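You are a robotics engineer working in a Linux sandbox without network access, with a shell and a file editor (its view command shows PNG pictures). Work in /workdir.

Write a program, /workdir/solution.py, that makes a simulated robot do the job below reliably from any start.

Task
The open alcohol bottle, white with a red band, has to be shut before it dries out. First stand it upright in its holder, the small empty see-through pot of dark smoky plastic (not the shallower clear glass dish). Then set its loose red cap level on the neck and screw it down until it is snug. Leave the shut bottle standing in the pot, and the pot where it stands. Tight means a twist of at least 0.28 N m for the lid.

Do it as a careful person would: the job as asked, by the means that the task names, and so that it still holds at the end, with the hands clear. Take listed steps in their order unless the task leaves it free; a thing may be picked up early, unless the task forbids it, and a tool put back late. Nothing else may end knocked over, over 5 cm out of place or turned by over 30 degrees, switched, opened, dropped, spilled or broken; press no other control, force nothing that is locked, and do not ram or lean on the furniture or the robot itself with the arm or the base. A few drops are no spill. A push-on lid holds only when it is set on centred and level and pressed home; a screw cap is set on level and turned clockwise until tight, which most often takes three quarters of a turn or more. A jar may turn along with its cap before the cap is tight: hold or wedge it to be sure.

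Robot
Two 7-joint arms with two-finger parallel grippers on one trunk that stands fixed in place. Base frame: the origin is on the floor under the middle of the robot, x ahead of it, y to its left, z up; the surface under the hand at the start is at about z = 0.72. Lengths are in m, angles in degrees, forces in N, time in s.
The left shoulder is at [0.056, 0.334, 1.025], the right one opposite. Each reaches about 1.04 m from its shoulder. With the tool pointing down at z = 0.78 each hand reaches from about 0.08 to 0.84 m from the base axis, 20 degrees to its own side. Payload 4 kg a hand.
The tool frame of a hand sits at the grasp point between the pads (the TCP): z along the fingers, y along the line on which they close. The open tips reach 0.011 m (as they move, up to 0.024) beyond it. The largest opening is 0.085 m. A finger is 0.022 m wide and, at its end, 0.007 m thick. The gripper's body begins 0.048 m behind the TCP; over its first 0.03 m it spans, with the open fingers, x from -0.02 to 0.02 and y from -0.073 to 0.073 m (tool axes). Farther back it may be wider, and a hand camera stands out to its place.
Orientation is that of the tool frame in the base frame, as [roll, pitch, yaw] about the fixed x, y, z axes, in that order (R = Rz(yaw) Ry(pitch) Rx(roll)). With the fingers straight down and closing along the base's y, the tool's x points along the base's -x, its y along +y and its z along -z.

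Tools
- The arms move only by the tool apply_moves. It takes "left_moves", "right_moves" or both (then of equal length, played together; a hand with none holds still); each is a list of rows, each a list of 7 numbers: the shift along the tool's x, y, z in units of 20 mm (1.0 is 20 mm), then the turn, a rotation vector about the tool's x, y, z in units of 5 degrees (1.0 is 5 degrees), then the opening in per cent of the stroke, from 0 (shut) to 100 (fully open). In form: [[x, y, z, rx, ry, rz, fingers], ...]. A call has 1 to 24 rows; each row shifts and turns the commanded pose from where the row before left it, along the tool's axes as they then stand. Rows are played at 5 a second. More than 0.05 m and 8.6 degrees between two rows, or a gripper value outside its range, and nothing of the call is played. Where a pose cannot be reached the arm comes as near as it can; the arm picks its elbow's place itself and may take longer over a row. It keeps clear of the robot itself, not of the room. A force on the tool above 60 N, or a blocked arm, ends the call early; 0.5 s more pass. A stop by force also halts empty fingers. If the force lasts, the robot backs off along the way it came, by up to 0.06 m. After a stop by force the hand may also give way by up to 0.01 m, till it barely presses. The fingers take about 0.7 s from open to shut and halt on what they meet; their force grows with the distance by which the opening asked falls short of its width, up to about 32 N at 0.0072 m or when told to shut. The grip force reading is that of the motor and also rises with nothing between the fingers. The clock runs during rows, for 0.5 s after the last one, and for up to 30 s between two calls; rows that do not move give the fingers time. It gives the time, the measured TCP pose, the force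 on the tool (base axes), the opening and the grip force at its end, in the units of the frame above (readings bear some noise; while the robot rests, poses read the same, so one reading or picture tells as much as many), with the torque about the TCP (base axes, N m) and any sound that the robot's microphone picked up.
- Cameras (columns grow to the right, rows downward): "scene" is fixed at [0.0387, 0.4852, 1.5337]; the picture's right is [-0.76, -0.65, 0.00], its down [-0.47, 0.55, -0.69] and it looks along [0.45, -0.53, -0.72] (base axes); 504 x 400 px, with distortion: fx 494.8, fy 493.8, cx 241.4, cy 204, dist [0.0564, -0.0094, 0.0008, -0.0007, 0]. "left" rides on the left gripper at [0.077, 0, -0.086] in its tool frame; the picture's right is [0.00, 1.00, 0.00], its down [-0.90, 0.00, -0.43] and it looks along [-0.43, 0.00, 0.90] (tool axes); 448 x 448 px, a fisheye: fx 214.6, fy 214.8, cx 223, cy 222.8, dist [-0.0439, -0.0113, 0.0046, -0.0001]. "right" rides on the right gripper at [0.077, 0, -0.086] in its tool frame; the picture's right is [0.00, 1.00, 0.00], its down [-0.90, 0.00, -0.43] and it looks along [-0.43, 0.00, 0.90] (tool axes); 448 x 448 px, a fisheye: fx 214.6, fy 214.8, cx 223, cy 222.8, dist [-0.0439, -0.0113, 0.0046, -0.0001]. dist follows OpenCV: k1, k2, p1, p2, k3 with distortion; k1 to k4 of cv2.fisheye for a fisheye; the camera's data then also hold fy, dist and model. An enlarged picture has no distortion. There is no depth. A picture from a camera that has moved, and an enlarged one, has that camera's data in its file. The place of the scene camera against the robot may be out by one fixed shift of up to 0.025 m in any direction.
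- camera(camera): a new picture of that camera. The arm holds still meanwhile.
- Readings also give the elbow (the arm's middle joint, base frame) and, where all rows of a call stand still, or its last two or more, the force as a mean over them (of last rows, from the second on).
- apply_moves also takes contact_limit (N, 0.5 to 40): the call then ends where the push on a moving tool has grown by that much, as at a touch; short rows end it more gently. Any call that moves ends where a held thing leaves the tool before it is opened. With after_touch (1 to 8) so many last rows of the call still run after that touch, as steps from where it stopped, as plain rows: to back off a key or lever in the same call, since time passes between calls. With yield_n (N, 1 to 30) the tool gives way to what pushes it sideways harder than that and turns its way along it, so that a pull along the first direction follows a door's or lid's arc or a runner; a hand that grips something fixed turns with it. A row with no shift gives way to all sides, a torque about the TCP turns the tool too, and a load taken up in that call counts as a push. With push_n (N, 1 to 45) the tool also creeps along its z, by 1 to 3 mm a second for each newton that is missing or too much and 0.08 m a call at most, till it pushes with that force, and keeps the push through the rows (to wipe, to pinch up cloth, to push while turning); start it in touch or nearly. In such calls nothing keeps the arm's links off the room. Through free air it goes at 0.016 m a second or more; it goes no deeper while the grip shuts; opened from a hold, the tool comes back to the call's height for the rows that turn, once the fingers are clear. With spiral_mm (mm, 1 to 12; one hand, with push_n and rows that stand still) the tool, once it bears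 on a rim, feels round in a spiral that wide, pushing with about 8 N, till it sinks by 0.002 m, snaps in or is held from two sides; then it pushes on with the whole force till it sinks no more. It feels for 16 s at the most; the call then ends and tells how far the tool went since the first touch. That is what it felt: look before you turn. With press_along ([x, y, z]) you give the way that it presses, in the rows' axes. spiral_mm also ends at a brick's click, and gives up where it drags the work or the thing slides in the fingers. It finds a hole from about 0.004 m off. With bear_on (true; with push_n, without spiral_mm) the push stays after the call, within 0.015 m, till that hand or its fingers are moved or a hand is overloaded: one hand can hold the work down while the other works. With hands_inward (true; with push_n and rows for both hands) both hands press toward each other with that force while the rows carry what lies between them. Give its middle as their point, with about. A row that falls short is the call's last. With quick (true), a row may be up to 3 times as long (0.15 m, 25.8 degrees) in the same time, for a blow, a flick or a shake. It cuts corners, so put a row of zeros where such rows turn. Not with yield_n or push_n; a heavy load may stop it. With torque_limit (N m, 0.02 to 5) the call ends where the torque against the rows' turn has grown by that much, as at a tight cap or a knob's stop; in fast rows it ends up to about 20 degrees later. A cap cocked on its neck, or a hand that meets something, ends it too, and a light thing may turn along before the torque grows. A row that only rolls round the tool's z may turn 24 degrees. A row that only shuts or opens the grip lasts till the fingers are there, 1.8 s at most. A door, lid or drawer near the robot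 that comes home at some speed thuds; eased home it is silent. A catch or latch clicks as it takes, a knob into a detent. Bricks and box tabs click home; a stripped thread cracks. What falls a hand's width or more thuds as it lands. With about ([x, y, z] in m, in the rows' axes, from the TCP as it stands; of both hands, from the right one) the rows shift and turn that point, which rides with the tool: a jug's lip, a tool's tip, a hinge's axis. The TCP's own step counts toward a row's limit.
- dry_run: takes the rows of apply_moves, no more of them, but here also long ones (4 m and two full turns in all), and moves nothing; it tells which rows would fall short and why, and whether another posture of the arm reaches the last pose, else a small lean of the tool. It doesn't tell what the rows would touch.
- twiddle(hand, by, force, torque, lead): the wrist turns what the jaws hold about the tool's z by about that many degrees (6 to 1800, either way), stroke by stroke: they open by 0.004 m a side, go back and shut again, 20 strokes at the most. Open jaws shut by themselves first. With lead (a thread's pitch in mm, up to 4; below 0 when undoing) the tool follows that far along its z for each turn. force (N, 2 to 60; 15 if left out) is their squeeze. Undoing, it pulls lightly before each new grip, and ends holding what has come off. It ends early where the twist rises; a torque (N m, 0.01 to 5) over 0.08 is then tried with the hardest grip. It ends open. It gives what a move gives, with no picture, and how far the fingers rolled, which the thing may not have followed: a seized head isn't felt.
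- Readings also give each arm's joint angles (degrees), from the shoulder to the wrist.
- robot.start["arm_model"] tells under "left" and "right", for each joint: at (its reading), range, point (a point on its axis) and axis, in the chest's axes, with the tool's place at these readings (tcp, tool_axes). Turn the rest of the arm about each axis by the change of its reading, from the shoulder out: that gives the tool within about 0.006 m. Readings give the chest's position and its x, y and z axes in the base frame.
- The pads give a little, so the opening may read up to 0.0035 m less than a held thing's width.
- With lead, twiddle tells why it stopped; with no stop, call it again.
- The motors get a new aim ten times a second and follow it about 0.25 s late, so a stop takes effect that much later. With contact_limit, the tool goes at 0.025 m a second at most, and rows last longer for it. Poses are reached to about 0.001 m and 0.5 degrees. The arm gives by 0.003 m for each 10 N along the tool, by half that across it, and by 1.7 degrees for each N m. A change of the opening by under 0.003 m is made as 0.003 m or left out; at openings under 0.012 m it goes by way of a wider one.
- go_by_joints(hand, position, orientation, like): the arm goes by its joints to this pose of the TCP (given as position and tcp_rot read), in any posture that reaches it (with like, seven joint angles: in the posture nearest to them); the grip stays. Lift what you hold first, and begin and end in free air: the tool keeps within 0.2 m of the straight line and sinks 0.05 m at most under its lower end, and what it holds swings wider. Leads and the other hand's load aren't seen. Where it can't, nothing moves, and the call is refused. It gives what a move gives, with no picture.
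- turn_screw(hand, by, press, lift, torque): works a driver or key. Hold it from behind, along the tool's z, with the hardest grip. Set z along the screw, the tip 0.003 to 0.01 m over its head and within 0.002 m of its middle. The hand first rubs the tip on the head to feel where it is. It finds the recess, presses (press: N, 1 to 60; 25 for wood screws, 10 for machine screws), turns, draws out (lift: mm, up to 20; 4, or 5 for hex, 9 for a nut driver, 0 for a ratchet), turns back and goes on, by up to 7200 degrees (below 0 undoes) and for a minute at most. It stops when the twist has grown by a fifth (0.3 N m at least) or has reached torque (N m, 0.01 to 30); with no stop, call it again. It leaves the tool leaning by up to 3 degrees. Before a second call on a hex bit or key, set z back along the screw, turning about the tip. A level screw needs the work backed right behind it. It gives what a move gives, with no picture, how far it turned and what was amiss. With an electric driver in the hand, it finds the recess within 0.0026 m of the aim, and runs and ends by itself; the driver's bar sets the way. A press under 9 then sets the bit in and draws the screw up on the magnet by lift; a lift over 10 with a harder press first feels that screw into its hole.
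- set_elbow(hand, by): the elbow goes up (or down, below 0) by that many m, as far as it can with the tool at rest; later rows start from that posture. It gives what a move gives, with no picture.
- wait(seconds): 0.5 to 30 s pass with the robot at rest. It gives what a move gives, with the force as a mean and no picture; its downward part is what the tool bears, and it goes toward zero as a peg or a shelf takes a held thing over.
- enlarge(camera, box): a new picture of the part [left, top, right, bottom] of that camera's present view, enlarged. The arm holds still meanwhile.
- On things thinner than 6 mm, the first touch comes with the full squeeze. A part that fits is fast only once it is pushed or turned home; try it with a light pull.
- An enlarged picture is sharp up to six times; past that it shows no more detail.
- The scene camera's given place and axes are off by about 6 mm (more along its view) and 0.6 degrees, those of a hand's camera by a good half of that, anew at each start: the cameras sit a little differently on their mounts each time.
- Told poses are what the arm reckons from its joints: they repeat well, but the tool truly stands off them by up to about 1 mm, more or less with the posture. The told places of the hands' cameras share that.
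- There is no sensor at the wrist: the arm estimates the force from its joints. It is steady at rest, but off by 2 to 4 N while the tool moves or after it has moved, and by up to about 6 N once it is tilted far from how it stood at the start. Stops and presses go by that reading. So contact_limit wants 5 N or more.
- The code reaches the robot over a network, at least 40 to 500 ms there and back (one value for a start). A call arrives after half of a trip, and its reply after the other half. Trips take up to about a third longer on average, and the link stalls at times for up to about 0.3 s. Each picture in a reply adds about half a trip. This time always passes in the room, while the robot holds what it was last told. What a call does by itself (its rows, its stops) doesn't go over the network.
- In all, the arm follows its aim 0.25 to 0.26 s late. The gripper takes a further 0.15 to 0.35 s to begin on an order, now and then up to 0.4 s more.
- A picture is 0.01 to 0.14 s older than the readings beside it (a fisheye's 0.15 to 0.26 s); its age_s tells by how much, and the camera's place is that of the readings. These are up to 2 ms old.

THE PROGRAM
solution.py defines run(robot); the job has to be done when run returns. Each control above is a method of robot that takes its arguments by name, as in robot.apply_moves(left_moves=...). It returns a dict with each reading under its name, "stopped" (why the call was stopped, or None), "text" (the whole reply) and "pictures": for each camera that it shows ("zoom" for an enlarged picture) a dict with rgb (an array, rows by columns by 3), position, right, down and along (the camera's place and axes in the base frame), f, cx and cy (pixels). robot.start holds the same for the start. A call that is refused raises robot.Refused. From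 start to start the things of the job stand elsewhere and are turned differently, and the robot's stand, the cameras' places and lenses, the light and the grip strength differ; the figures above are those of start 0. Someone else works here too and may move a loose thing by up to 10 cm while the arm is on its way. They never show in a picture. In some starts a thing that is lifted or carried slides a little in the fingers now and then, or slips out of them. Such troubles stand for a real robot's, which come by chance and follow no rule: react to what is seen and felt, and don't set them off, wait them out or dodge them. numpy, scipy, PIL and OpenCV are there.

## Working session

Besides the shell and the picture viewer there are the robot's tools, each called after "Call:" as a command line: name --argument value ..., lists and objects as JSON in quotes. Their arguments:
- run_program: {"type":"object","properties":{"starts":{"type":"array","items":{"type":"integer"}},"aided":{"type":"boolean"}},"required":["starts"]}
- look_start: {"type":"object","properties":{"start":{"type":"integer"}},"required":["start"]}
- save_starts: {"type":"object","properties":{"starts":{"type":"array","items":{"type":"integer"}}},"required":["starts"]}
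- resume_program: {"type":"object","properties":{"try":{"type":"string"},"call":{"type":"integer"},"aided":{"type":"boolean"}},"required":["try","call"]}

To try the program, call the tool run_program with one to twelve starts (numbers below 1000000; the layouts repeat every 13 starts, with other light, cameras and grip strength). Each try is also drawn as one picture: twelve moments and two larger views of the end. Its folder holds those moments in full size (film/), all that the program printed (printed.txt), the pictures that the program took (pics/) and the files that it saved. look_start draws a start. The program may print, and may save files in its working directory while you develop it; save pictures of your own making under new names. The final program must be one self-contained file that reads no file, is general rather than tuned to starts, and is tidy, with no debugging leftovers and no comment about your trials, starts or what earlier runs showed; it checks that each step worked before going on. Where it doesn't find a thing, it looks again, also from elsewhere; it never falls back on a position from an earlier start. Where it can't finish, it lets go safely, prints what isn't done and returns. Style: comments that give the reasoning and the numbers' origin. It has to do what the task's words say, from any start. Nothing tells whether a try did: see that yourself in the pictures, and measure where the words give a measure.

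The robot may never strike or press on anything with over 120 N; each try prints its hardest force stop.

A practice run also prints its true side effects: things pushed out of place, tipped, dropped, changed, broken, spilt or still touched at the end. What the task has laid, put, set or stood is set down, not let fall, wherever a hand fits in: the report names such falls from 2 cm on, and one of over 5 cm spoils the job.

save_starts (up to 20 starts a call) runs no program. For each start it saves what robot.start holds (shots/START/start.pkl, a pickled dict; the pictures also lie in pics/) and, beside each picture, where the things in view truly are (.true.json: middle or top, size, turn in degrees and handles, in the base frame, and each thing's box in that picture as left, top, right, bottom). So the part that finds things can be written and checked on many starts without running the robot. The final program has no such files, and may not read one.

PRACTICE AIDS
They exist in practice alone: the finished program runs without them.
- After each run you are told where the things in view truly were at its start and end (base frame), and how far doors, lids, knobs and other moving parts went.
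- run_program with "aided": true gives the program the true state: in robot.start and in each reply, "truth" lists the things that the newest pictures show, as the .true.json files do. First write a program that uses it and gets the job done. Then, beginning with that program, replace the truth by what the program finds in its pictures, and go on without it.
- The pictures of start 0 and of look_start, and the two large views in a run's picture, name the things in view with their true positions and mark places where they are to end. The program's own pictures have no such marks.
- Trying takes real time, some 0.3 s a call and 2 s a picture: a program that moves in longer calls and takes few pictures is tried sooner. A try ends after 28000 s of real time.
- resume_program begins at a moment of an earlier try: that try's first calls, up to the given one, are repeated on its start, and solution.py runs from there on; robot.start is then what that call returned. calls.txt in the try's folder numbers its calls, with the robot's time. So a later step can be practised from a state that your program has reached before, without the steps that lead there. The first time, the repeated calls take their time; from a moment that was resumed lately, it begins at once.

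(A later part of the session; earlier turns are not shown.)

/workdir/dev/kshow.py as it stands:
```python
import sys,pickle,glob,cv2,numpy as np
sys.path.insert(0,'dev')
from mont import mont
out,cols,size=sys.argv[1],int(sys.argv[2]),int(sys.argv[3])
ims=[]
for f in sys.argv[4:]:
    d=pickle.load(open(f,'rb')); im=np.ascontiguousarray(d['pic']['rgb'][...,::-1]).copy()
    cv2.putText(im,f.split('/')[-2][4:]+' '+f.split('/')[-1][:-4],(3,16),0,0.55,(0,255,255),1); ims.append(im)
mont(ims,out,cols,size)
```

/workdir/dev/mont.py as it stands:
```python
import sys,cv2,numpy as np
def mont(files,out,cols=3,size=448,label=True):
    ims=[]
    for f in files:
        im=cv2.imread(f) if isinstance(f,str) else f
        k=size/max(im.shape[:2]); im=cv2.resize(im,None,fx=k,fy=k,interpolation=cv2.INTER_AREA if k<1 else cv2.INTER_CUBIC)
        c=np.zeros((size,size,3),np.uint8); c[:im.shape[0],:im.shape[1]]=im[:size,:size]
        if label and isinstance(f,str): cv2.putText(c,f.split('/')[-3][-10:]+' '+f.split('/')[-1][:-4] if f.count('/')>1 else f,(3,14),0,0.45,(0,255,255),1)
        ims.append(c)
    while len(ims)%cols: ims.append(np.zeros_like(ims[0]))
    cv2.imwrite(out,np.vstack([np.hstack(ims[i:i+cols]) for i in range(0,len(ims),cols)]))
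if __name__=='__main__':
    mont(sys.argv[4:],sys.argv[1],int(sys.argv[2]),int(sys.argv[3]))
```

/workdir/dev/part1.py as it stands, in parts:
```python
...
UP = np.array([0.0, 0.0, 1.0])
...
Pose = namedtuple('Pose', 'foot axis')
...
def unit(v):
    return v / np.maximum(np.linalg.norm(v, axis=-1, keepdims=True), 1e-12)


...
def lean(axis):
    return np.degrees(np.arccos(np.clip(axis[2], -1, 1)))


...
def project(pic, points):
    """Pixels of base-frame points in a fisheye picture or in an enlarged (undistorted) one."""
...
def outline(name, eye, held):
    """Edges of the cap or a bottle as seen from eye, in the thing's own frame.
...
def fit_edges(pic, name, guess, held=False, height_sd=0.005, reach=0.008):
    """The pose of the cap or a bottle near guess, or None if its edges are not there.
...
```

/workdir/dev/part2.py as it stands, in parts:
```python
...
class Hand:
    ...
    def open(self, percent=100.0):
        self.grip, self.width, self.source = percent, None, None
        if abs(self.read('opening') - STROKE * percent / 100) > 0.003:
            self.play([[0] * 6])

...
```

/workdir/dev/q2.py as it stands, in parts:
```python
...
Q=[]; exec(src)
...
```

Call:
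run_program --starts '[3,5]' --aided true

```text
start 3: the program crashed; ended at 168 s after 129 calls; force stops 0; side effects: spirit flask is still touched; spirit flask/cap is still touched; picture: runs/015_start3/film.png
truly, at the start (base frame, m): alcohol bottle middle [0.398, -0.043, 0.794], turned 168.0 degrees; dark jar top [0.439, 0.247, 0.724], turned -30.0 degrees; lid middle [0.524, -0.115, 0.863], turned -90.0 degrees; distilled water bottle middle [0.524, -0.115, 0.794], turned -90.0 degrees; red parts tray middle [0.539, -0.245, 0.729], turned 90.0 degrees; lid middle [0.42, -0.12, 0.728], turned 90.0 degrees; smoky plastic pot middle [0.439, 0.247, 0.745], turned -30.0 degrees; board scrubbing brush middle [0.552, 0.205, 0.728], turned 90.0 degrees; disc thermostat middle [0.514, -0.355, 0.729], turned 90.0 degrees; blue spare relay middle [0.567, -0.355, 0.732], turned 90.0 degrees; scorched short fuse middle [0.608, 0.208, 0.728], turned 97.0 degrees; yellow power board middle [0.636, 0.272, 0.753], turned 97.0 degrees; glass dish middle [0.582, 0.035, 0.737], turned 90.0 degrees; grey AA cell middle [0.506, -0.418, 0.731], turned 90.0 degrees; blue AA cell middle [0.534, -0.418, 0.731], turned 90.0 degrees; nine volt battery middle [0.571, -0.418, 0.733], turned 90.0 degrees
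truly, at the end (base frame, m): alcohol bottle middle [0.439, 0.246, 0.938], turned 53.0 degrees; dark jar top [0.439, 0.247, 0.724], turned -30.0 degrees; lid middle [0.429, 0.014, 0.927], turned 174.0 degrees; lid middle [0.524, -0.115, 0.863], turned -90.0 degrees; smoky plastic pot middle [0.439, 0.247, 0.745], turned -30.0 degrees; distilled water bottle middle [0.524, -0.115, 0.794], turned -90.0 degrees; board scrubbing brush middle [0.552, 0.205, 0.728], turned 90.0 degrees; glass dish middle [0.582, 0.035, 0.737], turned 90.0 degrees; scorched short fuse middle [0.608, 0.208, 0.728], turned 97.0 degrees; yellow power board middle [0.636, 0.272, 0.753], turned 97.0 degrees; blue tape roll middle [0.713, 0.336, 0.735], turned 90.0 degrees; red parts tray middle [0.539, -0.245, 0.729], turned 90.0 degrees; flux paste box middle [0.744, 0.201, 0.735], turned 138.0 degrees; wire clip jaw middle [0.722, 0.085, 0.726], turned to -0.0 degrees (shut 0.0, open 26.0); green wire clip middle [0.722, 0.085, 0.723], turned 60.0 degrees; dusting brush middle [0.809, 0.285, 0.793], turned -107.0 degrees
truly, parts that move: wire clip jaw turns from 0 (shut) to 26 (open) degrees: -0 at the start, -0 to -0 on the way, -0 at the end; sixth board button slides from 0 (shut) to 1 (open) mm: -0 at the start, -0 to -0 on the way, -0 at the end
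While setting the cap on: the cap is not seen at the neck.
While letting go: the left arm fell short of a pose.
While setting the cap on: the right arm fell short of a pose.
Traceback (most recent call last):
  File "solution.py", line 1029, in run
    step()
    ~~~~^^
  File "solution.py", line 873, in set_cap
    carry = self.reach_for('cap', self.plan_cap, BENCH + 0.09, 60.0, also=('water bottle', 'bottle'))
  File "solution.py", line 714, in reach_for
    self.other(hand).park()
    ~~~~~~~~~~~~~~~~~~~~~^^
  File "solution.py", line 460, in park
    self.travel(p, self.azimuth_for(p, 90))
    ~~~~~~~~~~~^^^^^^^^^^^^^^^^^^^^^^^^^^^^
  File "solution.py", line 441, in travel
    self.rise(TRAVEL_Z)
    ~~~~~~~~~^^^^^^^^^^
  File "solution.py", line 437, in rise
    self.move(at(self.p, z), speed=0.1)
    ~~~~~~~~~^^^^^^^^^^^^^^^^^^^^^^^^^^
  File "solution.py", line 420, in move
    raise Trouble(f'the {self.name} arm fell short of a pose')
<run_path>.Trouble: the right arm fell short of a pose

During handling of the above exception, another exception occurred:

Traceback (most recent call last):
  File "solution.py", line 1094, in run
    _run(_Robot(robot))
    ~~~~^^^^^^^^^^^^^^^
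  File "solution.py", line 1034, in run
    job.clear_hands()
    ~~~~~~~~~~~~~~~^^
  File "solution.py", line 983, in clear_hands
    self.put_down(hand)
    ~~~~~~~~~~~~~^^^^^^
  File "solution.py", line 999, in put_down
    is_bottle, slipped = hand.width > 2 * CAP_R + 0.005, abs(hand.read('opening') - hand.width) > 0.004
                         ^^^^^^^^^^^^^^^^^^^^^^^^^^^^^^
TypeError: '>' not supported between instances of 'NoneType' and 'float'

start 5: the program ran to its end; ended at 282 s after 176 calls; force stops 0; side effects: none; picture: runs/015_start5/film.png
truly, at the start (base frame, m): alcohol bottle middle [0.383, -0.092, 0.794], turned -144.0 degrees; dark jar top [0.476, 0.381, 0.724], turned 80.0 degrees; lid middle [0.598, -0.115, 0.863], turned -90.0 degrees; board scrubbing brush middle [0.602, 0.205, 0.728], turned 90.0 degrees; glass dish middle [0.632, 0.035, 0.737], turned 90.0 degrees; yellow power board middle [0.686, 0.272, 0.753], turned 96.0 degrees; smoky plastic pot middle [0.476, 0.381, 0.745], turned 80.0 degrees; distilled water bottle middle [0.598, -0.115, 0.794], turned -90.0 degrees; lid middle [0.47, -0.12, 0.728], turned 90.0 degrees; wire clip jaw middle [0.772, 0.085, 0.726], turned to -0.0 degrees (shut 0.0, open 26.0); flux paste box middle [0.794, 0.201, 0.735], turned 138.0 degrees; blue tape roll middle [0.764, 0.336, 0.735], turned 90.0 degrees; red parts tray middle [0.613, -0.245, 0.729], turned 90.0 degrees; disc thermostat middle [0.588, -0.355, 0.729], turned 90.0 degrees; dusting brush middle [0.859, 0.285, 0.793], turned -107.0 degrees; blue spare relay middle [0.64, -0.355, 0.732], turned 90.0 degrees
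truly, at the end (base frame, m): alcohol bottle middle [0.477, 0.38, 0.798], turned -84.0 degrees; lid middle [0.598, -0.115, 0.863], turned -90.0 degrees; disc thermostat middle [0.588, -0.355, 0.729], turned 90.0 degrees; distilled water bottle middle [0.598, -0.115, 0.794], turned -90.0 degrees; new short pink fuse middle [0.613, -0.355, 0.727], turned 90.0 degrees; red parts tray middle [0.613, -0.245, 0.729], turned 90.0 degrees; blue spare relay middle [0.64, -0.355, 0.732], turned 90.0 degrees; grey AA cell middle [0.58, -0.418, 0.731], turned 90.0 degrees; blue AA cell middle [0.608, -0.418, 0.731], turned 90.0 degrees; grey parts tray middle [0.613, -0.42, 0.729], turned 90.0 degrees; nine volt battery middle [0.645, -0.418, 0.733], turned 90.0 degrees; cement resistor middle [0.605, -0.482, 0.728], turned 90.0 degrees; brown ceramic fuse middle [0.632, -0.49, 0.727], turned 90.0 degrees; pink knob middle [0.57, 0.6, 0.728], turned 90.0 degrees; smoky plastic pot middle [0.476, 0.381, 0.745], turned 80.0 degrees; white ceramic fuse middle [0.652, -0.49, 0.727], turned 90.0 degrees
truly, parts that move: wire clip jaw turns from 0 (shut) to 26 (open) degrees: -0 at the start, -0 to -0 on the way, -0 at the end
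While setting the cap on: what the left hand held has slipped out of its grip.
While setting the cap on: what the left hand held has slipped out of its grip.
While setting the cap on: the cap was not found.
While setting the cap on: the cap was not found.
Not done: setting the cap on, screwing the cap tight, the last check.
```

```bash
cd /workdir; sed -n '/set_cap/,$p' runs/015_start3/log.txt | cut -c1-300 | head -70
```

```text
  65.2 l set_cap>reach_for>open [0.4572, 0.1881, 0.9296] yaw -73.1 F [-0.7, 0.0, 0.0] Mz 0.03 -0.1 op 0.0512 0.2 q [2, 25, -25, 100, 12, 57, 42] el 1.41   b [0.438, 0.246, 0.798] y54 t0 c [0.42, -0.12, 0.728] y90 t0 p [0.439, 0.247, 0.745] y-30 t0
  66.8 l set_cap>reach_for>travel>rise>move [0.4571, 0.1883, 0.9902] yaw -73.1 F [0.6, -1.0, -0.7] Mz 0.06 -0.09 op 0.0512 0.0 q [1, 21, -26, 94, 10, 68, 44] el 1.42   b [0.438, 0.246, 0.798] y54 t0 c [0.42, -0.12, 0.728] y90 t0 p [0.439, 0.247, 0.745] y-30 t0
  70.2 l set_cap>reach_for>travel [0.4184, -0.1193, 0.9899] yaw -141.5 F [0.7, 0.5, 0.4] Mz 0.19 -0.2 op 0.0512 0.1 q [56, 39, 10, 61, -6, 81, 94] el 1.35   b [0.438, 0.246, 0.798] y54 t0 c [0.42, -0.12, 0.728] y90 t0 p [0.439, 0.247, 0.745] y-30 t0
  71.7 l set_cap>reach_for>travel>move [0.4186, -0.1183, 0.9196] yaw -141.4 F [0.2, 0.0, 2.0] Mz 0.27 -0.2 op 0.0512 0.1 q [56, 42, 8, 69, -6, 70, 94] el 1.34   b [0.438, 0.246, 0.798] y54 t0 c [0.42, -0.12, 0.728] y90 t0 p [0.439, 0.247, 0.745] y-30 t0
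  71.7    # candidates cap p027 ([420.0, -120.0, 720.0], [444.0, 416.0, 720.0], [492.0, -292.0, 720.0])
  71.7    # fit_edges cap p028 [421.0, -118.4, 717.1] lean 0.0
  71.7    # candidates water bottle p028 ([672.0, -332.0, 720.0], [576.0, -316.0, 720.0], [504.0, -356.0, 720.0])
  71.7    # fit_edges water bottle p029 None
  71.7    # fit_edges water bottle p030 None
  71.7    # fit_edges water bottle p031 None
  71.7    # candidates bottle p031 ()
  75.6 l set_cap>reach_for>move [0.4208, -0.1187, 0.8105] yaw -141.4 F [-0.3, -0.2, 0.2] Mz 0.07 -0.2 op 0.0512 0.0 q [55, 49, 8, 76, -7, 55, 95] el 1.30   b [0.438, 0.246, 0.798] y54 t0 c [0.42, -0.12, 0.728] y90 t0 p [0.439, 0.247, 0.745] y-30 t0
  75.6    # candidates cap p032 ([420.0, -120.0, 720.0], [588.0, -200.0, 720.0], [604.0, 344.0, 720.0])
  75.6    # fit_edges cap p033 [421.1, -118.2, 717.8] lean 0.0
  79.7 l set_cap>take>lower>move [0.4205, -0.1187, 0.7448] yaw -141.4 F [0.0, 0.1, -0.1] Mz 0.14 -0.21 op 0.0512 0.0 q [55, 55, 8, 78, -8, 48, 96] el 1.27   b [0.438, 0.246, 0.798] y54 t0 c [0.42, -0.12, 0.728] y90 t0 p [0.439, 0.247, 0.745] y-30 t0
  81.7 l set_cap>take>shut_on [0.4205, -0.1187, 0.7451] yaw -141.8 F [0.2, 0.0, 0.3] Mz 0.18 -0.21 op 0.0292 23.9 q [55, 55, 8, 78, -8, 48, 96] el 1.27   b [0.438, 0.246, 0.798] y54 t0 c [0.42, -0.119, 0.728] y90 t0 p [0.439, 0.247, 0.745] y-30 t0
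  85.6 l set_cap>move [0.4206, -0.1188, 0.9357] yaw -141.8 F [0.4, -1.3, -0.4] Mz -0.08 -0.2 op 0.0292 24.0 q [56, 41, 10, 67, -6, 72, 95] el 1.34   b [0.438, 0.246, 0.798] y54 t0 c [0.42, -0.119, 0.919] y90 t0 p [0.439, 0.247, 0.745] y-30 t0
  91.2 l set_cap>move [0.476, 0.2613, 0.9348] yaw 23.9 F [0.0, -0.3, 0.1] Mz 0.05 -0.16 op 0.0292 23.8 q [46, 29, 54, 102, -26, 63, -7] el 1.39   b [0.438, 0.246, 0.798] y54 t0 c [0.476, 0.261, 0.918] y-105 t1 p [0.439, 0.247, 0.745] y-30 t0
  93.1 l set_cap>move [0.4888, 0.357, 0.9348] yaw 65.0 F [-0.2, 0.0, 0.5] Mz 0.05 -0.11 op 0.0292 23.5 q [38, 34, 64, 101, -33, 67, -28] el 1.37   b [0.438, 0.246, 0.798] y54 t0 c [0.489, 0.357, 0.917] y-63 t0 p [0.439, 0.247, 0.745] y-30 t0
 101.9 r set_cap>hold_bottle>travel [0.4185, 0.2015, 0.9897] yaw 63.2 F [2.2, 5.0, 1.0] Mz 0.07 -0.08 op 0.0852 0.1 q [37, 47, -14, 127, 18, -77, 8] el 1.31   b [0.438, 0.246, 0.798] y54 t0 c [0.489, 0.356, 0.918] y-64 t0 p [0.439, 0.247, 0.745] y-30 t0
 106.4 r set_cap>hold_bottle>lower>move [0.4186, 0.2023, 0.899] yaw 63.3 F [2.3, 4.3, 2.6] Mz 0.08 0.01 op 0.0852 0.1 q [38, 62, -12, 124, 20, -88, 12] el 1.22   b [0.438, 0.246, 0.798] y54 t0 c [0.489, 0.356, 0.918] y-64 t0 p [0.439, 0.247, 0.745] y-30 t0
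 111.3 r set_cap>hold_bottle>lower>move [0.4181, 0.2015, 0.7979] yaw 63.6 F [1.3, 5.6, 2.2] Mz 0.01 -0.33 op 0.0852 0.0 q [40, 78, -10, 116, 23, -96, 14] el 1.11   b [0.438, 0.246, 0.798] y54 t0 c [0.489, 0.356, 0.918] y-64 t0 p [0.439, 0.247, 0.745] y-30 t0
 111.3    # fit_edges bottle p035 [435.7, 239.2, 730.1] lean 0.1
 113.8 r set_cap>hold_bottle>move [0.4372, 0.2434, 0.7982] yaw 63.0 F [0.9, 4.5, 2.0] Mz 0.01 -0.26 op 0.0852 0.2 q [41, 77, -11, 108, 21, -88, 12] el 1.12   b [0.438, 0.246, 0.798] y54 t0 c [0.489, 0.356, 0.918] y-64 t0 p [0.439, 0.247, 0.745] y-30 t0
 116.0 r set_cap>hold_bottle>shut_on [0.4372, 0.2433, 0.7985] yaw 64.7 F [0.7, 4.4, 4.5] Mz 0.03 -0.26 op 0.0492 22.5 q [41, 77, -11, 108, 21, -88, 12] el 1.12   b [0.439, 0.246, 0.798] y53 t0 c [0.489, 0.356, 0.918] y-64 t0 p [0.439, 0.247, 0.745] y-30 t0
 116.0    # fit_edges cap p037 [488.7, 357.6, 908.3] lean 4.7
 118.8 l set_cap>align>move [0.4398, 0.2458, 0.937] yaw 64.8 F [0.5, 1.0, -0.1] Mz 0.24 -0.25 op 0.0292 23.4 q [60, 30, 70, 108, -32, 65, -43] el 1.39   b [0.439, 0.246, 0.798] y53 t0 c [0.44, 0.246, 0.92] y-64 t0 p [0.439, 0.247, 0.745] y-30 t0
 118.8    # fit_edges cap p039 [439.5, 247.2, 910.1] lean 4.9
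 121.0 l set_cap>align>move [0.4398, 0.2455, 0.9067] yaw 65.3 F [0.3, 0.0, 2.1] Mz 0.17 -0.25 op 0.0292 23.1 q [58, 33, 67, 111, -35, 60, -41] el 1.38   b [0.439, 0.246, 0.798] y53 t0 c [0.439, 0.246, 0.89] y-63 t0 p [0.439, 0.247, 0.745] y-30 t0
 122.2    # fit_edges bottle p041 [440.1, 247.9, 723.8] lean 0.0
 122.2    # fit_edges cap p041 [444.7, 254.8, 885.4] lean 3.7
 122.2    # fit_edges bottle p043 [439.7, 246.9, 722.4] lean 0.1
 122.2    # fit_edges cap p043 [441.1, 248.0, 882.2] lean 4.8
 122.2    # cap_over_mouth  p043 [2.2, 1.9, 13.2] lean 3.7
 124.9 l set_cap>align>move [0.4387, 0.2445, 0.898] yaw 64.8 F [0.1, 0.3, 3.7] Mz 0.19 -0.27 op 0.0292 24.2 q [53, 33, 64, 111, -38, 61, -37] el 1.38   b [0.439, 0.246, 0.798] y53 t0 c [0.438, 0.244, 0.881] y-64 t3 p [0.439, 0.247, 0.745] y-30 t0
 126.2    # fit_edges bottle p045 [440.3, 247.5, 723.8] lean 0.1
 126.2    # fit_edges cap p045 [441.8, 250.6, 874.2] lean 3.5
 126.2    # fit_edges bottle p047 [439.6, 246.9, 722.8] lean 0.1
 126.2    # fit_edges cap p047 [437.9, 244.4, 871.7] lean 5.2
 126.2    # cap_over_mouth  p047 [-0.7, -1.6, 2.4] lean 3.5
 128.5 l set_cap>align>move [0.4378, 0.2446, 0.897] yaw 64.9 F [0.7, -0.3, 1.5] Mz 0.12 -0.25 op 0.0292 23.3 q [57, 33, 66, 112, -36, 58, -40] el 1.37   b [0.439, 0.246, 0.798] y53 t0 c [0.438, 0.245, 0.88] y-64 t0 p [0.439, 0.247, 0.745] y-30 t0
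 129.7    # fit_edges bottle p049 [440.3, 247.5, 723.8] lean 0.0
 129.7    # fit_edges cap p049 [441.5, 251.5, 871.9] lean 5.7
 129.7    # fit_edges bottle p051 [440.0, 246.9, 723.0] lean 0.1
 129.7    # fit_edges cap p051 None
 129.7    # cap_over_mouth  p051 [1.3, 4.0, 0.2] lean 5.7
 132.2 l set_cap>align>move [0.4363, 0.2386, 0.897] yaw 65.4 F [-0.9, -0.9, 0.2] Mz 0.18 -0.15 op 0.0292 23.5 q [65, 35, 70, 113, -34, 56, -45] el 1.37   b [0.439, 0.246, 0.798] y53 t0 c [0.437, 0.24, 0.88] y-63 t6 p [0.439, 0.247, 0.745] y-30 t0
 133.6 l set_cap>lower>move [0.4364, 0.2384, 0.8967] yaw 65.4 F [-1.0, -1.0, 0.4] Mz 0.12 -0.13 op 0.0292 23.6 q [65, 35, 70, 113, -34, 56, -45] el 1.37 STOP stopped in row 3 (left hand): the force on the tool changed by as much as w  b [0.439, 0.246, 0.798] y53 t0 c [0.437, 0.24, 0.88] y-63 t6 p [0
 134.6 l set_cap>move [0.4359, 0.2393, 0.8966] yaw 65.4 F [-0.8, -0.5, 0.6] Mz 0.22 -0.15 op 0.0292 23.8 q [65, 35, 70, 113, -34, 56, -45] el 1.37   b [0.439, 0.246, 0.798] y53 t0 c [0.436, 0.241, 0.88] y-63 t6 p [0.439, 0.247, 0.745] y-30 t0
 135.8    # fit_edges bottle p053 [440.4, 247.7, 723.8] lean 0.0
 135.8    # fit_edges cap p053 [442.1, 248.9, 870.0] lean 9.7
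 135.8    # fit_edges bottle p055 [439.5, 246.9, 720.9] lean 0.0
 135.8    # fit_edges cap p055 None
 135.8    # cap_over_mouth  p055 [1.7, 1.2, -1.8] lean 9.7
 138.3 l set_cap>align>move [0.4326, 0.2343, 0.8999] yaw 65.0 F [0.4, 0.2, 0.0] Mz 0.02 -0.11 op 0.0292 23.3 q [76, 39, 76, 114, -30, 52, -53] el 1.35   b [0.439, 0.246, 0.798] y53 t0 c [0.434, 0.239, 0.883] y-62 t16 p [0.439, 0.247, 0.745] y-30 t0
 139.5    # fit_edges bottle p057 [440.5, 247.6, 723.8] lean 0.0
 139.5    # fit_edges cap p057 [437.7, 244.6, 872.4] lean 6.5
 139.5    # fit_edges bottle p059 [439.8, 246.7, 720.0] lean 0.1
 139.5    # fit_edges cap p059 [435.6, 240.4, 877.7] lean 7.9
 139.5    # cap_over_mouth  p059 [-5.2, -8.6, 0.8] lean 6.5
 142.0 l set_cap>align>move [0.4362, 0.2384, 0.8994] yaw 65.4 F [-1.4, -1.5, -0.7] Mz 0.05 -0.21 op 0.0292 23.8 q [80, 43, 78, 114, -28, 51, -57] el 1.33   b [0.439, 0.247, 0.798] y53 t1 c [0.438, 0.245, 0.884] y-61 t22 p [0.439, 0.247, 0.745] y-30 t0
 143.2    # fit_edges bottle p061 [440.5, 247.8, 724.1] lean 0.0
 143.2    # fit_edges cap p061 [443.4, 255.3, 872.8] lean 5.8
 143.2    # fit_edges bottle p063 [439.8, 247.8, 720.0] lean 0.1
 143.2    # fit_edges cap p063 [444.4, 259.8, 874.3] lean 6.6
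 143.2    # cap_over_mouth  p063 [4.4, 10.9, 0.9] lean 5.8
 146.2 l set_cap>align>move [0.4314, 0.2267, 0.8996] yaw 65.4 F [0.0, 1.3, -0.7] Mz -0.03 -0.13 op 0.0292 24.2 q [84, 47, 80, 114, -27, 51, -61] el 1.31   b [0.439, 0.246, 0.798] y53 t0 c [0.434, 0.234, 0.884] y-60 t26 p [0.439, 0.247, 0.745] y-30 t0
 148.3 l set_cap>lower>move [0.4311, 0.2272, 0.8919] yaw 65.3 F [-0.2, 1.0, 0.3] Mz 0.07 -0.13 op 0.0292 23.7 q [84, 47, 79, 115, -27, 50, -61] el 1.31 STOP stopped in row 7 (left hand): the force on the tool changed by as much as w  b [0.439, 0.246, 0.798] y53 t0 c [0.434, 0.234, 0.876] y-60 t26 p 
 149.6 l set_cap>lower>move [0.4311, 0.2271, 0.8919] yaw 65.3 F [-0.2, 0.9, 0.3] Mz -0.04 -0.12 op 0.0292 23.9 q [84, 47, 79, 115, -27, 50, -61] el 1.31 STOP stopped in row 3 (left hand): the force on the tool changed by as much as w  b [0.439, 0.246, 0.798] y53 t0 c [0.434, 0.234, 0.876] y-60 t26 p
 150.8 l set_cap>move [0.4316, 0.2265, 0.8992] yaw 65.3 F [0.4, 1.3, -1.3] Mz 0.0 -0.14 op 0.0292 24.1 q [84, 46, 80, 114, -27, 51, -61] el 1.31   b [0.439, 0.246, 0.798] y53 t0 c [0.434, 0.234, 0.884] y-60 t26 p [0.439, 0.247, 0.745] y-30 t0
```

```bash
cd /workdir; sed -n '/set_cap/,$p' runs/015_start5/log.txt | cut -c1-300 | head -75
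```

```text
  79.2 l set_cap>reach_for>survey>views>travel>rise>move [0.5229, 0.341, 0.9908] yaw -39.1 F [-3.0, -0.7, 0.5] Mz -0.07 0.07 op 0.0852 0.0 q [17, 25, 28, 88, -12, 71, 52] el 1.41   b [0.477, 0.38, 0.798] y-84 t0 c [0.47, -0.12, 0.728] y90 t0 p [0.476, 0.381, 0.745] y80 t0
  84.0 l set_cap>reach_for>survey>views>travel [0.3997, 0.2497, 1.0398] yaw -143.9 F [-1.2, 1.3, -0.9] Mz 0.08 -0.03 op 0.0852 0.1 q [4, 7, -11, 100, 1, 73, 129] el 1.44   b [0.477, 0.38, 0.798] y-84 t0 c [0.47, -0.12, 0.728] y90 t0 p [0.476, 0.381, 0.745] y80 t0
  84.0    # candidates cap p035 ([468.0, -124.0, 720.0], [568.0, -312.0, 720.0], [492.0, 396.0, 720.0])
  84.0    # fit_edges cap p036 [467.8, -121.0, 720.8] lean 0.0
  84.0    # plan_cap  p036 (0.029, left, 0, 221.809, 245.000)
  84.0    # calibrate [-0.0, 2.4, 1.0] p036 None
  84.0    # plan_cap  p036 (0.029, left, 0, 221.809, 245.000)
  86.6 l set_cap>reach_for>open [0.3999, 0.2498, 1.0397] yaw -143.9 F [-1.3, 1.3, -0.7] Mz 0.08 -0.03 op 0.0511 0.0 q [4, 7, -11, 100, 1, 73, 129] el 1.44   b [0.477, 0.38, 0.798] y-84 t0 c [0.47, -0.12, 0.728] y90 t0 p [0.476, 0.381, 0.745] y80 t0
  98.1 l set_cap>reach_for>travel [0.468, -0.1211, 0.9903] yaw 41.6 F [-0.1, 0.0, 0.1] Mz -0.12 0.07 op 0.0511 0.0 q [58, 45, 25, 51, -18, 87, -80] el 1.32   b [0.477, 0.38, 0.798] y-84 t0 c [0.47, -0.12, 0.728] y90 t0 p [0.476, 0.381, 0.745] y80 t0
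  99.7 l set_cap>reach_for>travel>move [0.4675, -0.1214, 0.9196] yaw 41.5 F [-0.7, -1.9, -0.7] Mz 0.09 0.08 op 0.0511 0.0 q [58, 48, 24, 60, -18, 76, -79] el 1.31   b [0.477, 0.38, 0.798] y-84 t0 c [0.47, -0.12, 0.728] y90 t0 p [0.476, 0.381, 0.745] y80 t0
  99.7    # candidates cap p037 ([468.0, -120.0, 720.0], [320.0, -320.0, 720.0], [564.0, -292.0, 720.0])
  99.7    # fit_edges cap p038 [467.5, -119.9, 717.5] lean 0.0
  99.7    # candidates water bottle p038 ([600.0, -116.0, 720.0], [708.0, -248.0, 720.0], [600.0, -336.0, 720.0])
  99.7    # fit_edges water bottle p039 [595.9, -114.9, 718.7] lean 0.0
  99.7    # candidates bottle p039 ([344.0, -268.0, 720.0], [712.0, -360.0, 720.0], [584.0, -152.0, 720.0])
  99.7    # fit_edges bottle p040 None
  99.7    # fit_edges bottle p041 None
  99.7    # fit_edges bottle p042 None
 104.5 l set_cap>reach_for>move [0.4677, -0.1193, 0.8098] yaw 41.6 F [-1.2, -1.6, 0.2] Mz 0.0 0.07 op 0.0511 0.1 q [58, 54, 22, 68, -20, 62, -76] el 1.27   b [0.477, 0.38, 0.798] y-84 t0 c [0.47, -0.12, 0.728] y90 t0 p [0.476, 0.381, 0.745] y80 t0
 104.5    # candidates cap p043 ([468.0, -120.0, 720.0], [316.0, -244.0, 720.0], [564.0, -296.0, 720.0])
 104.5    # fit_edges cap p044 [467.8, -120.2, 719.0] lean 0.0
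 108.8 l set_cap>take>lower>move [0.4688, -0.1196, 0.7457] yaw 41.6 F [-0.7, -1.0, 0.5] Mz 0.04 0.07 op 0.0511 0.0 q [57, 59, 20, 70, -21, 55, -76] el 1.24   b [0.477, 0.38, 0.798] y-84 t0 c [0.47, -0.12, 0.728] y90 t0 p [0.476, 0.381, 0.745] y80 t0
 110.4 l set_cap>take>shut_on [0.4687, -0.1199, 0.7465] yaw 41.6 F [-0.7, -0.6, 0.6] Mz 0.05 0.07 op 0.0293 26.8 q [57, 59, 20, 70, -21, 55, -76] el 1.24   b [0.477, 0.38, 0.798] y-84 t0 c [0.47, -0.12, 0.728] y90 t0 p [0.476, 0.381, 0.745] y80 t0
 112.0 l set_cap>move [0.4691, -0.1207, 0.8033] yaw 41.6 F [1.0, 0.0, 0.0] Mz -0.05 0.08 op 0.0 20.5 q [58, 55, 23, 68, -21, 61, -76] el 1.27 STOP stopped in row 5 (left hand): the held thing left the tool; the commanded p  b [0.477, 0.38, 0.798] y-84 t0 c [0.474, -0.12, 0.728] y89 t0 p [0.476, 0.38
 113.6 l clear_hands>put_down>open [0.4693, -0.1206, 0.803] yaw 41.6 F [-0.1, 0.3, -0.5] Mz -0.04 0.08 op 0.0509 0.1 q [58, 55, 23, 68, -21, 61, -76] el 1.26   b [0.477, 0.38, 0.798] y-84 t0 c [0.474, -0.12, 0.728] y89 t0 p [0.476, 0.381, 0.745] y80 t0
 116.4 l clear_hands>put_down>rise>move [0.4689, -0.1204, 0.9909] yaw 41.6 F [0.9, -1.9, -1.1] Mz -0.09 0.07 op 0.0509 0.0 q [57, 45, 25, 51, -17, 87, -80] el 1.32   b [0.477, 0.38, 0.798] y-84 t0 c [0.474, -0.12, 0.728] y89 t0 p [0.476, 0.381, 0.745] y80 t0
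 116.4    # candidates cap p045 ([472.0, -120.0, 720.0], [316.0, -364.0, 720.0], [660.0, -200.0, 720.0])
 116.4    # fit_edges cap p046 [471.5, -119.3, 717.3] lean 0.0
 116.4    # plan_cap  p046 (0.030, left, 0, 117.170, 245.000)
 116.4    # calibrate [-0.0, 2.4, 1.0] p046 None
 116.4    # plan_cap  p046 (0.030, left, 0, 117.170, 245.000)
 123.5 l set_cap>reach_for>travel [0.4713, -0.1192, 0.9897] yaw -62.9 F [-1.8, -0.6, -1.5] Mz -0.04 0.07 op 0.0509 0.1 q [54, 45, 15, 50, -10, 86, 21] el 1.32   b [0.477, 0.38, 0.798] y-84 t0 c [0.474, -0.12, 0.728] y89 t0 p [0.476, 0.381, 0.745] y80 t0
 125.1 l set_cap>reach_for>travel>move [0.4718, -0.1195, 0.9197] yaw -62.9 F [-2.5, -2.1, 0.3] Mz -0.06 0.07 op 0.0509 0.2 q [54, 47, 14, 59, -10, 75, 22] el 1.31   b [0.477, 0.38, 0.798] y-84 t0 c [0.474, -0.12, 0.728] y89 t0 p [0.476, 0.381, 0.745] y80 t0
 125.1    # candidates cap p047 ([472.0, -120.0, 720.0], [472.0, 600.0, 720.0], [316.0, -408.0, 720.0])
 125.1    # fit_edges cap p048 [472.2, -119.5, 717.9] lean 0.0
 125.1    # candidates water bottle p048 ([596.0, -112.0, 720.0], [616.0, -76.0, 720.0])
 125.1    # fit_edges water bottle p049 [596.3, -114.5, 718.7] lean 0.0
 125.1    # candidates bottle p049 ([492.0, 388.0, 720.0], [548.0, -204.0, 720.0], [584.0, -184.0, 720.0])
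 125.1    # fit_edges bottle p050 None
 125.1    # fit_edges bottle p051 None
 125.1    # fit_edges bottle p052 None
 129.9 l set_cap>reach_for>move [0.4719, -0.1205, 0.8106] yaw -62.9 F [-0.3, -0.6, -0.9] Mz 0.03 0.08 op 0.0509 0.0 q [54, 54, 14, 67, -12, 61, 23] el 1.27   b [0.477, 0.38, 0.798] y-84 t0 c [0.474, -0.12, 0.728] y89 t0 p [0.476, 0.381, 0.745] y80 t0
 129.9    # candidates cap p053 ([472.0, -120.0, 720.0], [316.0, -340.0, 720.0], [564.0, -288.0, 720.0])
 129.9    # fit_edges cap p054 [472.0, -119.2, 719.0] lean 0.0
 134.2 l set_cap>take>lower>move [0.471, -0.1193, 0.7452] yaw -62.9 F [-1.1, 0.0, -0.2] Mz 0.07 0.08 op 0.0509 0.1 q [54, 59, 13, 69, -14, 54, 24] el 1.24   b [0.477, 0.38, 0.798] y-84 t0 c [0.474, -0.12, 0.728] y89 t0 p [0.476, 0.381, 0.745] y80 t0
 136.4 l set_cap>take>shut_on [0.4713, -0.1193, 0.7454] yaw -62.9 F [-1.1, 0.0, 0.1] Mz 0.04 0.08 op 0.0293 27.2 q [54, 59, 13, 69, -14, 54, 24] el 1.24   b [0.477, 0.38, 0.798] y-84 t0 c [0.472, -0.121, 0.728] y89 t0 p [0.476, 0.381, 0.745] y80 t0
 140.3 l set_cap>move [0.4711, -0.1188, 0.9343] yaw -62.9 F [-0.1, -1.0, -1.3] Mz -0.01 0.08 op 0.0293 26.5 q [54, 46, 15, 58, -11, 77, 22] el 1.32   b [0.477, 0.38, 0.798] y-84 t0 c [0.472, -0.12, 0.917] y89 t0 p [0.476, 0.381, 0.745] y80 t0
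 142.1 l set_cap>move [0.4792, -0.0296, 0.9346] yaw -43.9 F [0.1, -1.0, 1.4] Mz -0.02 0.0 op 0.0 19.6 q [51, 38, 20, 74, -14, 70, 13] el 1.35 STOP stopped in row 5 (left hand): the held thing left the tool; the commanded p [('heard', 'thud')] b [0.477, 0.38, 0.798] y-84 t0 c [0.355, 0.127, 0.737] y2
 143.9 l clear_hands>put_down>open [0.4793, -0.0298, 0.9347] yaw -44.0 F [-0.2, -1.3, 1.3] Mz 0.03 0.0 op 0.0509 0.2 q [51, 38, 20, 74, -14, 70, 13] el 1.35   b [0.477, 0.38, 0.798] y-84 t0 c [0.528, 0.287, 0.735] y-139 t90 p [0.476, 0.381, 0.745] y80 t0
 145.4 l clear_hands>put_down>rise>move [0.479, -0.0296, 0.9898] yaw -43.9 F [-2.6, -2.0, -1.8] Mz -0.07 0.01 op 0.0509 0.0 q [51, 36, 20, 68, -12, 78, 12] el 1.36   b [0.477, 0.38, 0.798] y-84 t0 c [0.528, 0.287, 0.735] y-139 t90 p [0.476, 0.381, 0.745] y80 t0
 145.4    # candidates cap p055 ([584.0, 344.0, 720.0], [316.0, -376.0, 720.0], [564.0, -296.0, 720.0])
 145.4    # fit_edges cap p056 None
 145.4    # fit_edges cap p057 None
 145.4    # fit_edges cap p058 None
 145.4    # candidates cap p059 ([560.0, -232.0, 720.0], [632.0, -296.0, 720.0], [560.0, -296.0, 720.0])
 145.4    # fit_edges cap p060 None
 145.4    # fit_edges cap p061 None
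 145.4    # fit_edges cap p062 None
 152.1 l set_cap>reach_for>survey>views>travel [0.4002, 0.2502, 1.0399] yaw -24.1 F [0.1, -0.3, -0.8] Mz 0.0 -0.08 op 0.0509 0.0 q [4, 7, -11, 100, 1, 73, 10] el 1.44   b [0.477, 0.38, 0.798] y-84 t0 c [0.583, 0.336, 0.735] y-139 t90 p [0.476, 0.381, 0.745] y80 t0
 152.1    # candidates cap p063 ([584.0, 340.0, 720.0], [304.0, -208.0, 720.0], [260.0, -212.0, 720.0])
 152.1    # fit_edges cap p064 None
 152.1    # fit_edges cap p065 None
 152.1    # fit_edges cap p066 None
 158.8 l set_cap>reach_for>survey>views>park>travel [0.36, 0.58, 1.0499] yaw -50.6 F [-0.9, -3.4, -2.8] Mz -0.13 -0.08 op 0.0509 0.0 q [-45, 12, -6, 93, 1, 75, 89] el 1.44   b [0.477, 0.38, 0.798] y-84 t0 c [0.583, 0.336, 0.735] y-139 t90 p [0.476, 0.381, 0.745] y80 t0
 163.8 r set_cap>reach_for>survey>views>travel [0.4, -0.2002, 1.0405] yaw 31.8 F [-0.5, 0.4, -0.9] Mz -0.03 -0.05 op 0.0852 0.1 q [14, 9, -8, 98, 2, 73, 9] el 1.44   b [0.477, 0.38, 0.798] y-84 t0 c [0.583, 0.336, 0.735] y-139 t90 p [0.476, 0.381, 0.745] y80 t0
 163.8    # candidates cap p067 ([300.0, -444.0, 720.0], [260.0, -448.0, 720.0], [660.0, -200.0, 720.0])
 163.8    # fit_edges cap p068 None
 163.8    # fit_edges cap p069 None
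 163.8    # fit_edges cap p070 None
 169.5 r set_cap>reach_for>survey>views>travel [0.5601, 0.0502, 1.0393] yaw 47.5 F [-0.3, -0.9, -0.7] Mz -0.02 -0.06 op 0.0852 0.1 q [38, 49, 2, 32, -1, 99, 11] el 1.30   b [0.477, 0.38, 0.798] y-84 t0 c [0.583, 0.336, 0.735] y-139 t90 p [0.476, 0.381, 0.745] y80 t0
 169.5    # candidates cap p071 ([580.0, 340.0, 720.0], [560.0, -208.0, 720.0], [320.0, -280.0, 720.0])
 169.5    # fit_edges cap p072 None
 169.5    # fit_edges cap p073 None
 169.5    # fit_edges cap p074 None
 174.7 r set_cap>reach_for>survey>views>travel [0.3293, 0.0001, 1.0403] yaw 61.0 F [1.0, 1.4, 1.0] Mz -0.18 -0.05 op 0.0852 0.0 q [47, 17, -5, 87, 2, 76, 9] el 1.43   b [0.477, 0.38, 0.798] y-84 t0 c [0.583, 0.336, 0.735] y-139 t90 p [0.476, 0.381, 0.745] y80 t0
```

```bash
cd /workdir; cat > dev/ov.py <<'E'
# overlay model edges at given pose on a pickled picture
import sys,pickle,cv2,numpy as np
sys.path.insert(0,'dev')
from mont import mont
from q2 import *
def draw(pic,name,P,held,im,col,k):
    R=Rotation.from_rotvec(unit(np.cross(UP,P.axis))*lean(P.axis),degrees=True).as_matrix()
    p,n,w=outline(name,R.T@(pic['position']-P.foot),held)
    for u,v in project(pic,P.foot+p@R.T): cv2.circle(im,(int((u+.5)*k*4),int((v+.5)*k*4)),4,col,-1,cv2.LINE_AA,2)
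if __name__=='__main__':
    ims=[]
    for f in sys.argv[2:]:
        d=pickle.load(open(f,'rb')); pic=d['pic']; k=672/pic['rgb'].shape[0]
        im=cv2.resize(np.ascontiguousarray(pic['rgb'][...,::-1]),None,fx=k,fy=k,interpolation=cv2.INTER_CUBIC)
        c=np.array(d['truth']['cap']['centre'])-.008*UP; b=np.array(d['truth']['bottle']['centre'])-.074*UP
        P=fit_edges(pic,'cap',Pose(c,UP),held=True); q=Q[0]
        if P: draw(pic,'cap',P,True,im,(0,255,0),k)
        B=fit_edges(pic,'bottle',Pose(b,UP))
        if B: draw(pic,'bottle',B,False,im,(255,255,0),k)
        print(f,'cap',P and (np.round((P.foot-c)*1e3,1),round(lean(P.axis),1)),round(q,2),'bottle',B and np.round((B.foot-b)*1e3,1),d['truth']['cap']['tilt'])
        ims.append(im)
    mont(ims,sys.argv[1],2,672)
E
python3 dev/ov.py view/a.png runs/015_start3/p0{39,41,45,47}.pkl
```

```text
runs/015_start3/p039.pkl cap (array([-0.4,  1.2, -1.9]), np.float64(4.8)) 0.73 bottle [ 0.   0.3 -3.8] 0
runs/015_start3/p041.pkl cap (array([4.9, 9. , 3.4]), np.float64(3.6)) 0.49 bottle [ 1.2  1.9 -0.2] 0
runs/015_start3/p045.pkl cap (array([3.9, 6.7, 1.2]), np.float64(3.6)) 0.73 bottle [ 1.3  1.5 -0.2] 3
runs/015_start3/p047.pkl cap (array([ 0.6,  1.2, -0.5]), np.float64(3.3)) 0.68 bottle [ 0.5  0.9 -1.2] 3
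```

View /workdir/view/a.png

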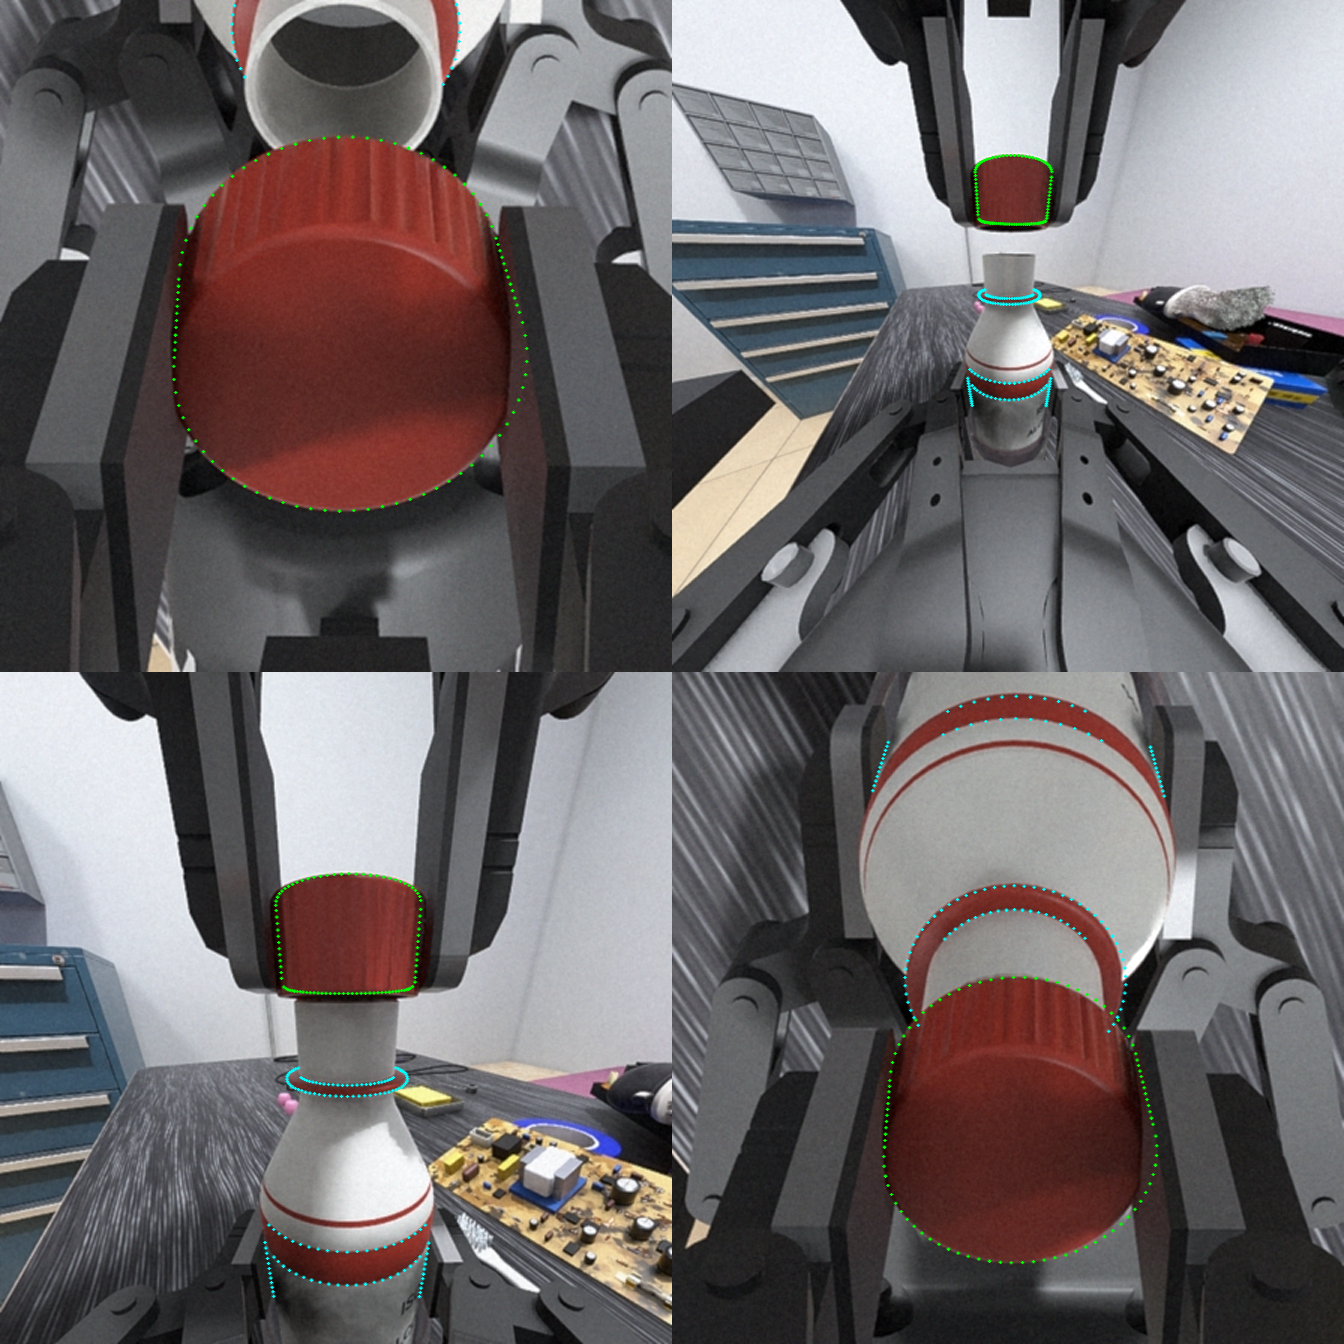

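```bash
cd /workdir; python3 dev/kshow.py view/a.png 3 448 runs/015_start5/p0{55,56,63,64,71,72}.pkl; sed -n '/set_cap/,$p' runs/015_start3/log.txt | cut -c1-250 | tail -n +71 | head -40
```

```text
 152.0    # fit_edges bottle p065 [440.5, 247.6, 723.9] lean 0.0
 152.0    # fit_edges cap p065 [437.8, 239.6, 873.2] lean 19.7
 152.0    # fit_edges bottle p067 [440.2, 247.9, 720.3] lean 0.0
 152.0    # fit_edges cap p067 None
 152.0    # cap_over_mouth  p067 [-2.6, -8.0, 1.3] lean 19.7
 156.9 l set_cap>align>move [0.4323, 0.2293, 0.897] yaw 65.5 F [-1.4, 0.7, -1.5] Mz -0.04 -0.23 op 0.0292 24.0 q [68, 34, 34, 113, 28, 51, -124] el 1.37   b [0.439, 0.247, 0.798] y53 t1 c [0.437, 0.24, 0.885] y-55 t41 p [0.439, 0.247, 0.745] y-30 t0
 158.1    # fit_edges bottle p069 [440.7, 248.0, 724.0] lean 0.0
 158.1    # fit_edges cap p069 None
 159.9 l clear_hands>put_down>rise>move [0.4314, 0.2292, 0.9349] yaw 65.4 F [-0.1, 1.0, -2.3] Mz -0.02 -0.17 op 0.0292 23.8 q [69, 30, 34, 111, 29, 57, -121] el 1.39   b [0.439, 0.246, 0.798] y53 t0 c [0.436, 0.24, 0.922] y-55 t42 p [0.439, 0.247, 0.
 164.5 l clear_hands>put_down>move [0.4254, 0.0201, 0.9349] yaw -59.1 F [-1.1, -1.4, 1.5] Mz 0.24 -0.18 op 0.0292 23.9 q [13, 24, -31, 106, 11, 39, 11] el 1.41  [('left hand out of reach, approached as far as the arm can', 'row 19 (row 19: the arm wo
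 165.6 l clear_hands>put_down>move [0.4255, 0.0204, 0.935] yaw -59.0 F [-1.2, -1.1, 1.5] Mz 0.24 -0.18 op 0.0292 23.5 q [13, 24, -31, 106, 11, 39, 11] el 1.41  [('left hand out of reach, approached as far as the arm can', 'row 1 (row 1: the arm would
 165.6    # plan_cap  p069 (0.028, left, 0, 38.547, 245.000)
 168.0 r set_cap>reach_for>park>travel>rise>move [0.4374, 0.2427, 0.9381] yaw -16.3 F [3.5, 9.4, -15.2] Mz 0.25 -0.19 op 0.0492 22.2 q [38, 59, -15, 117, 19, -81, 10] el 1.24  [('right hand out of reach, approached as far as the arm can', 'row 8 (row
```

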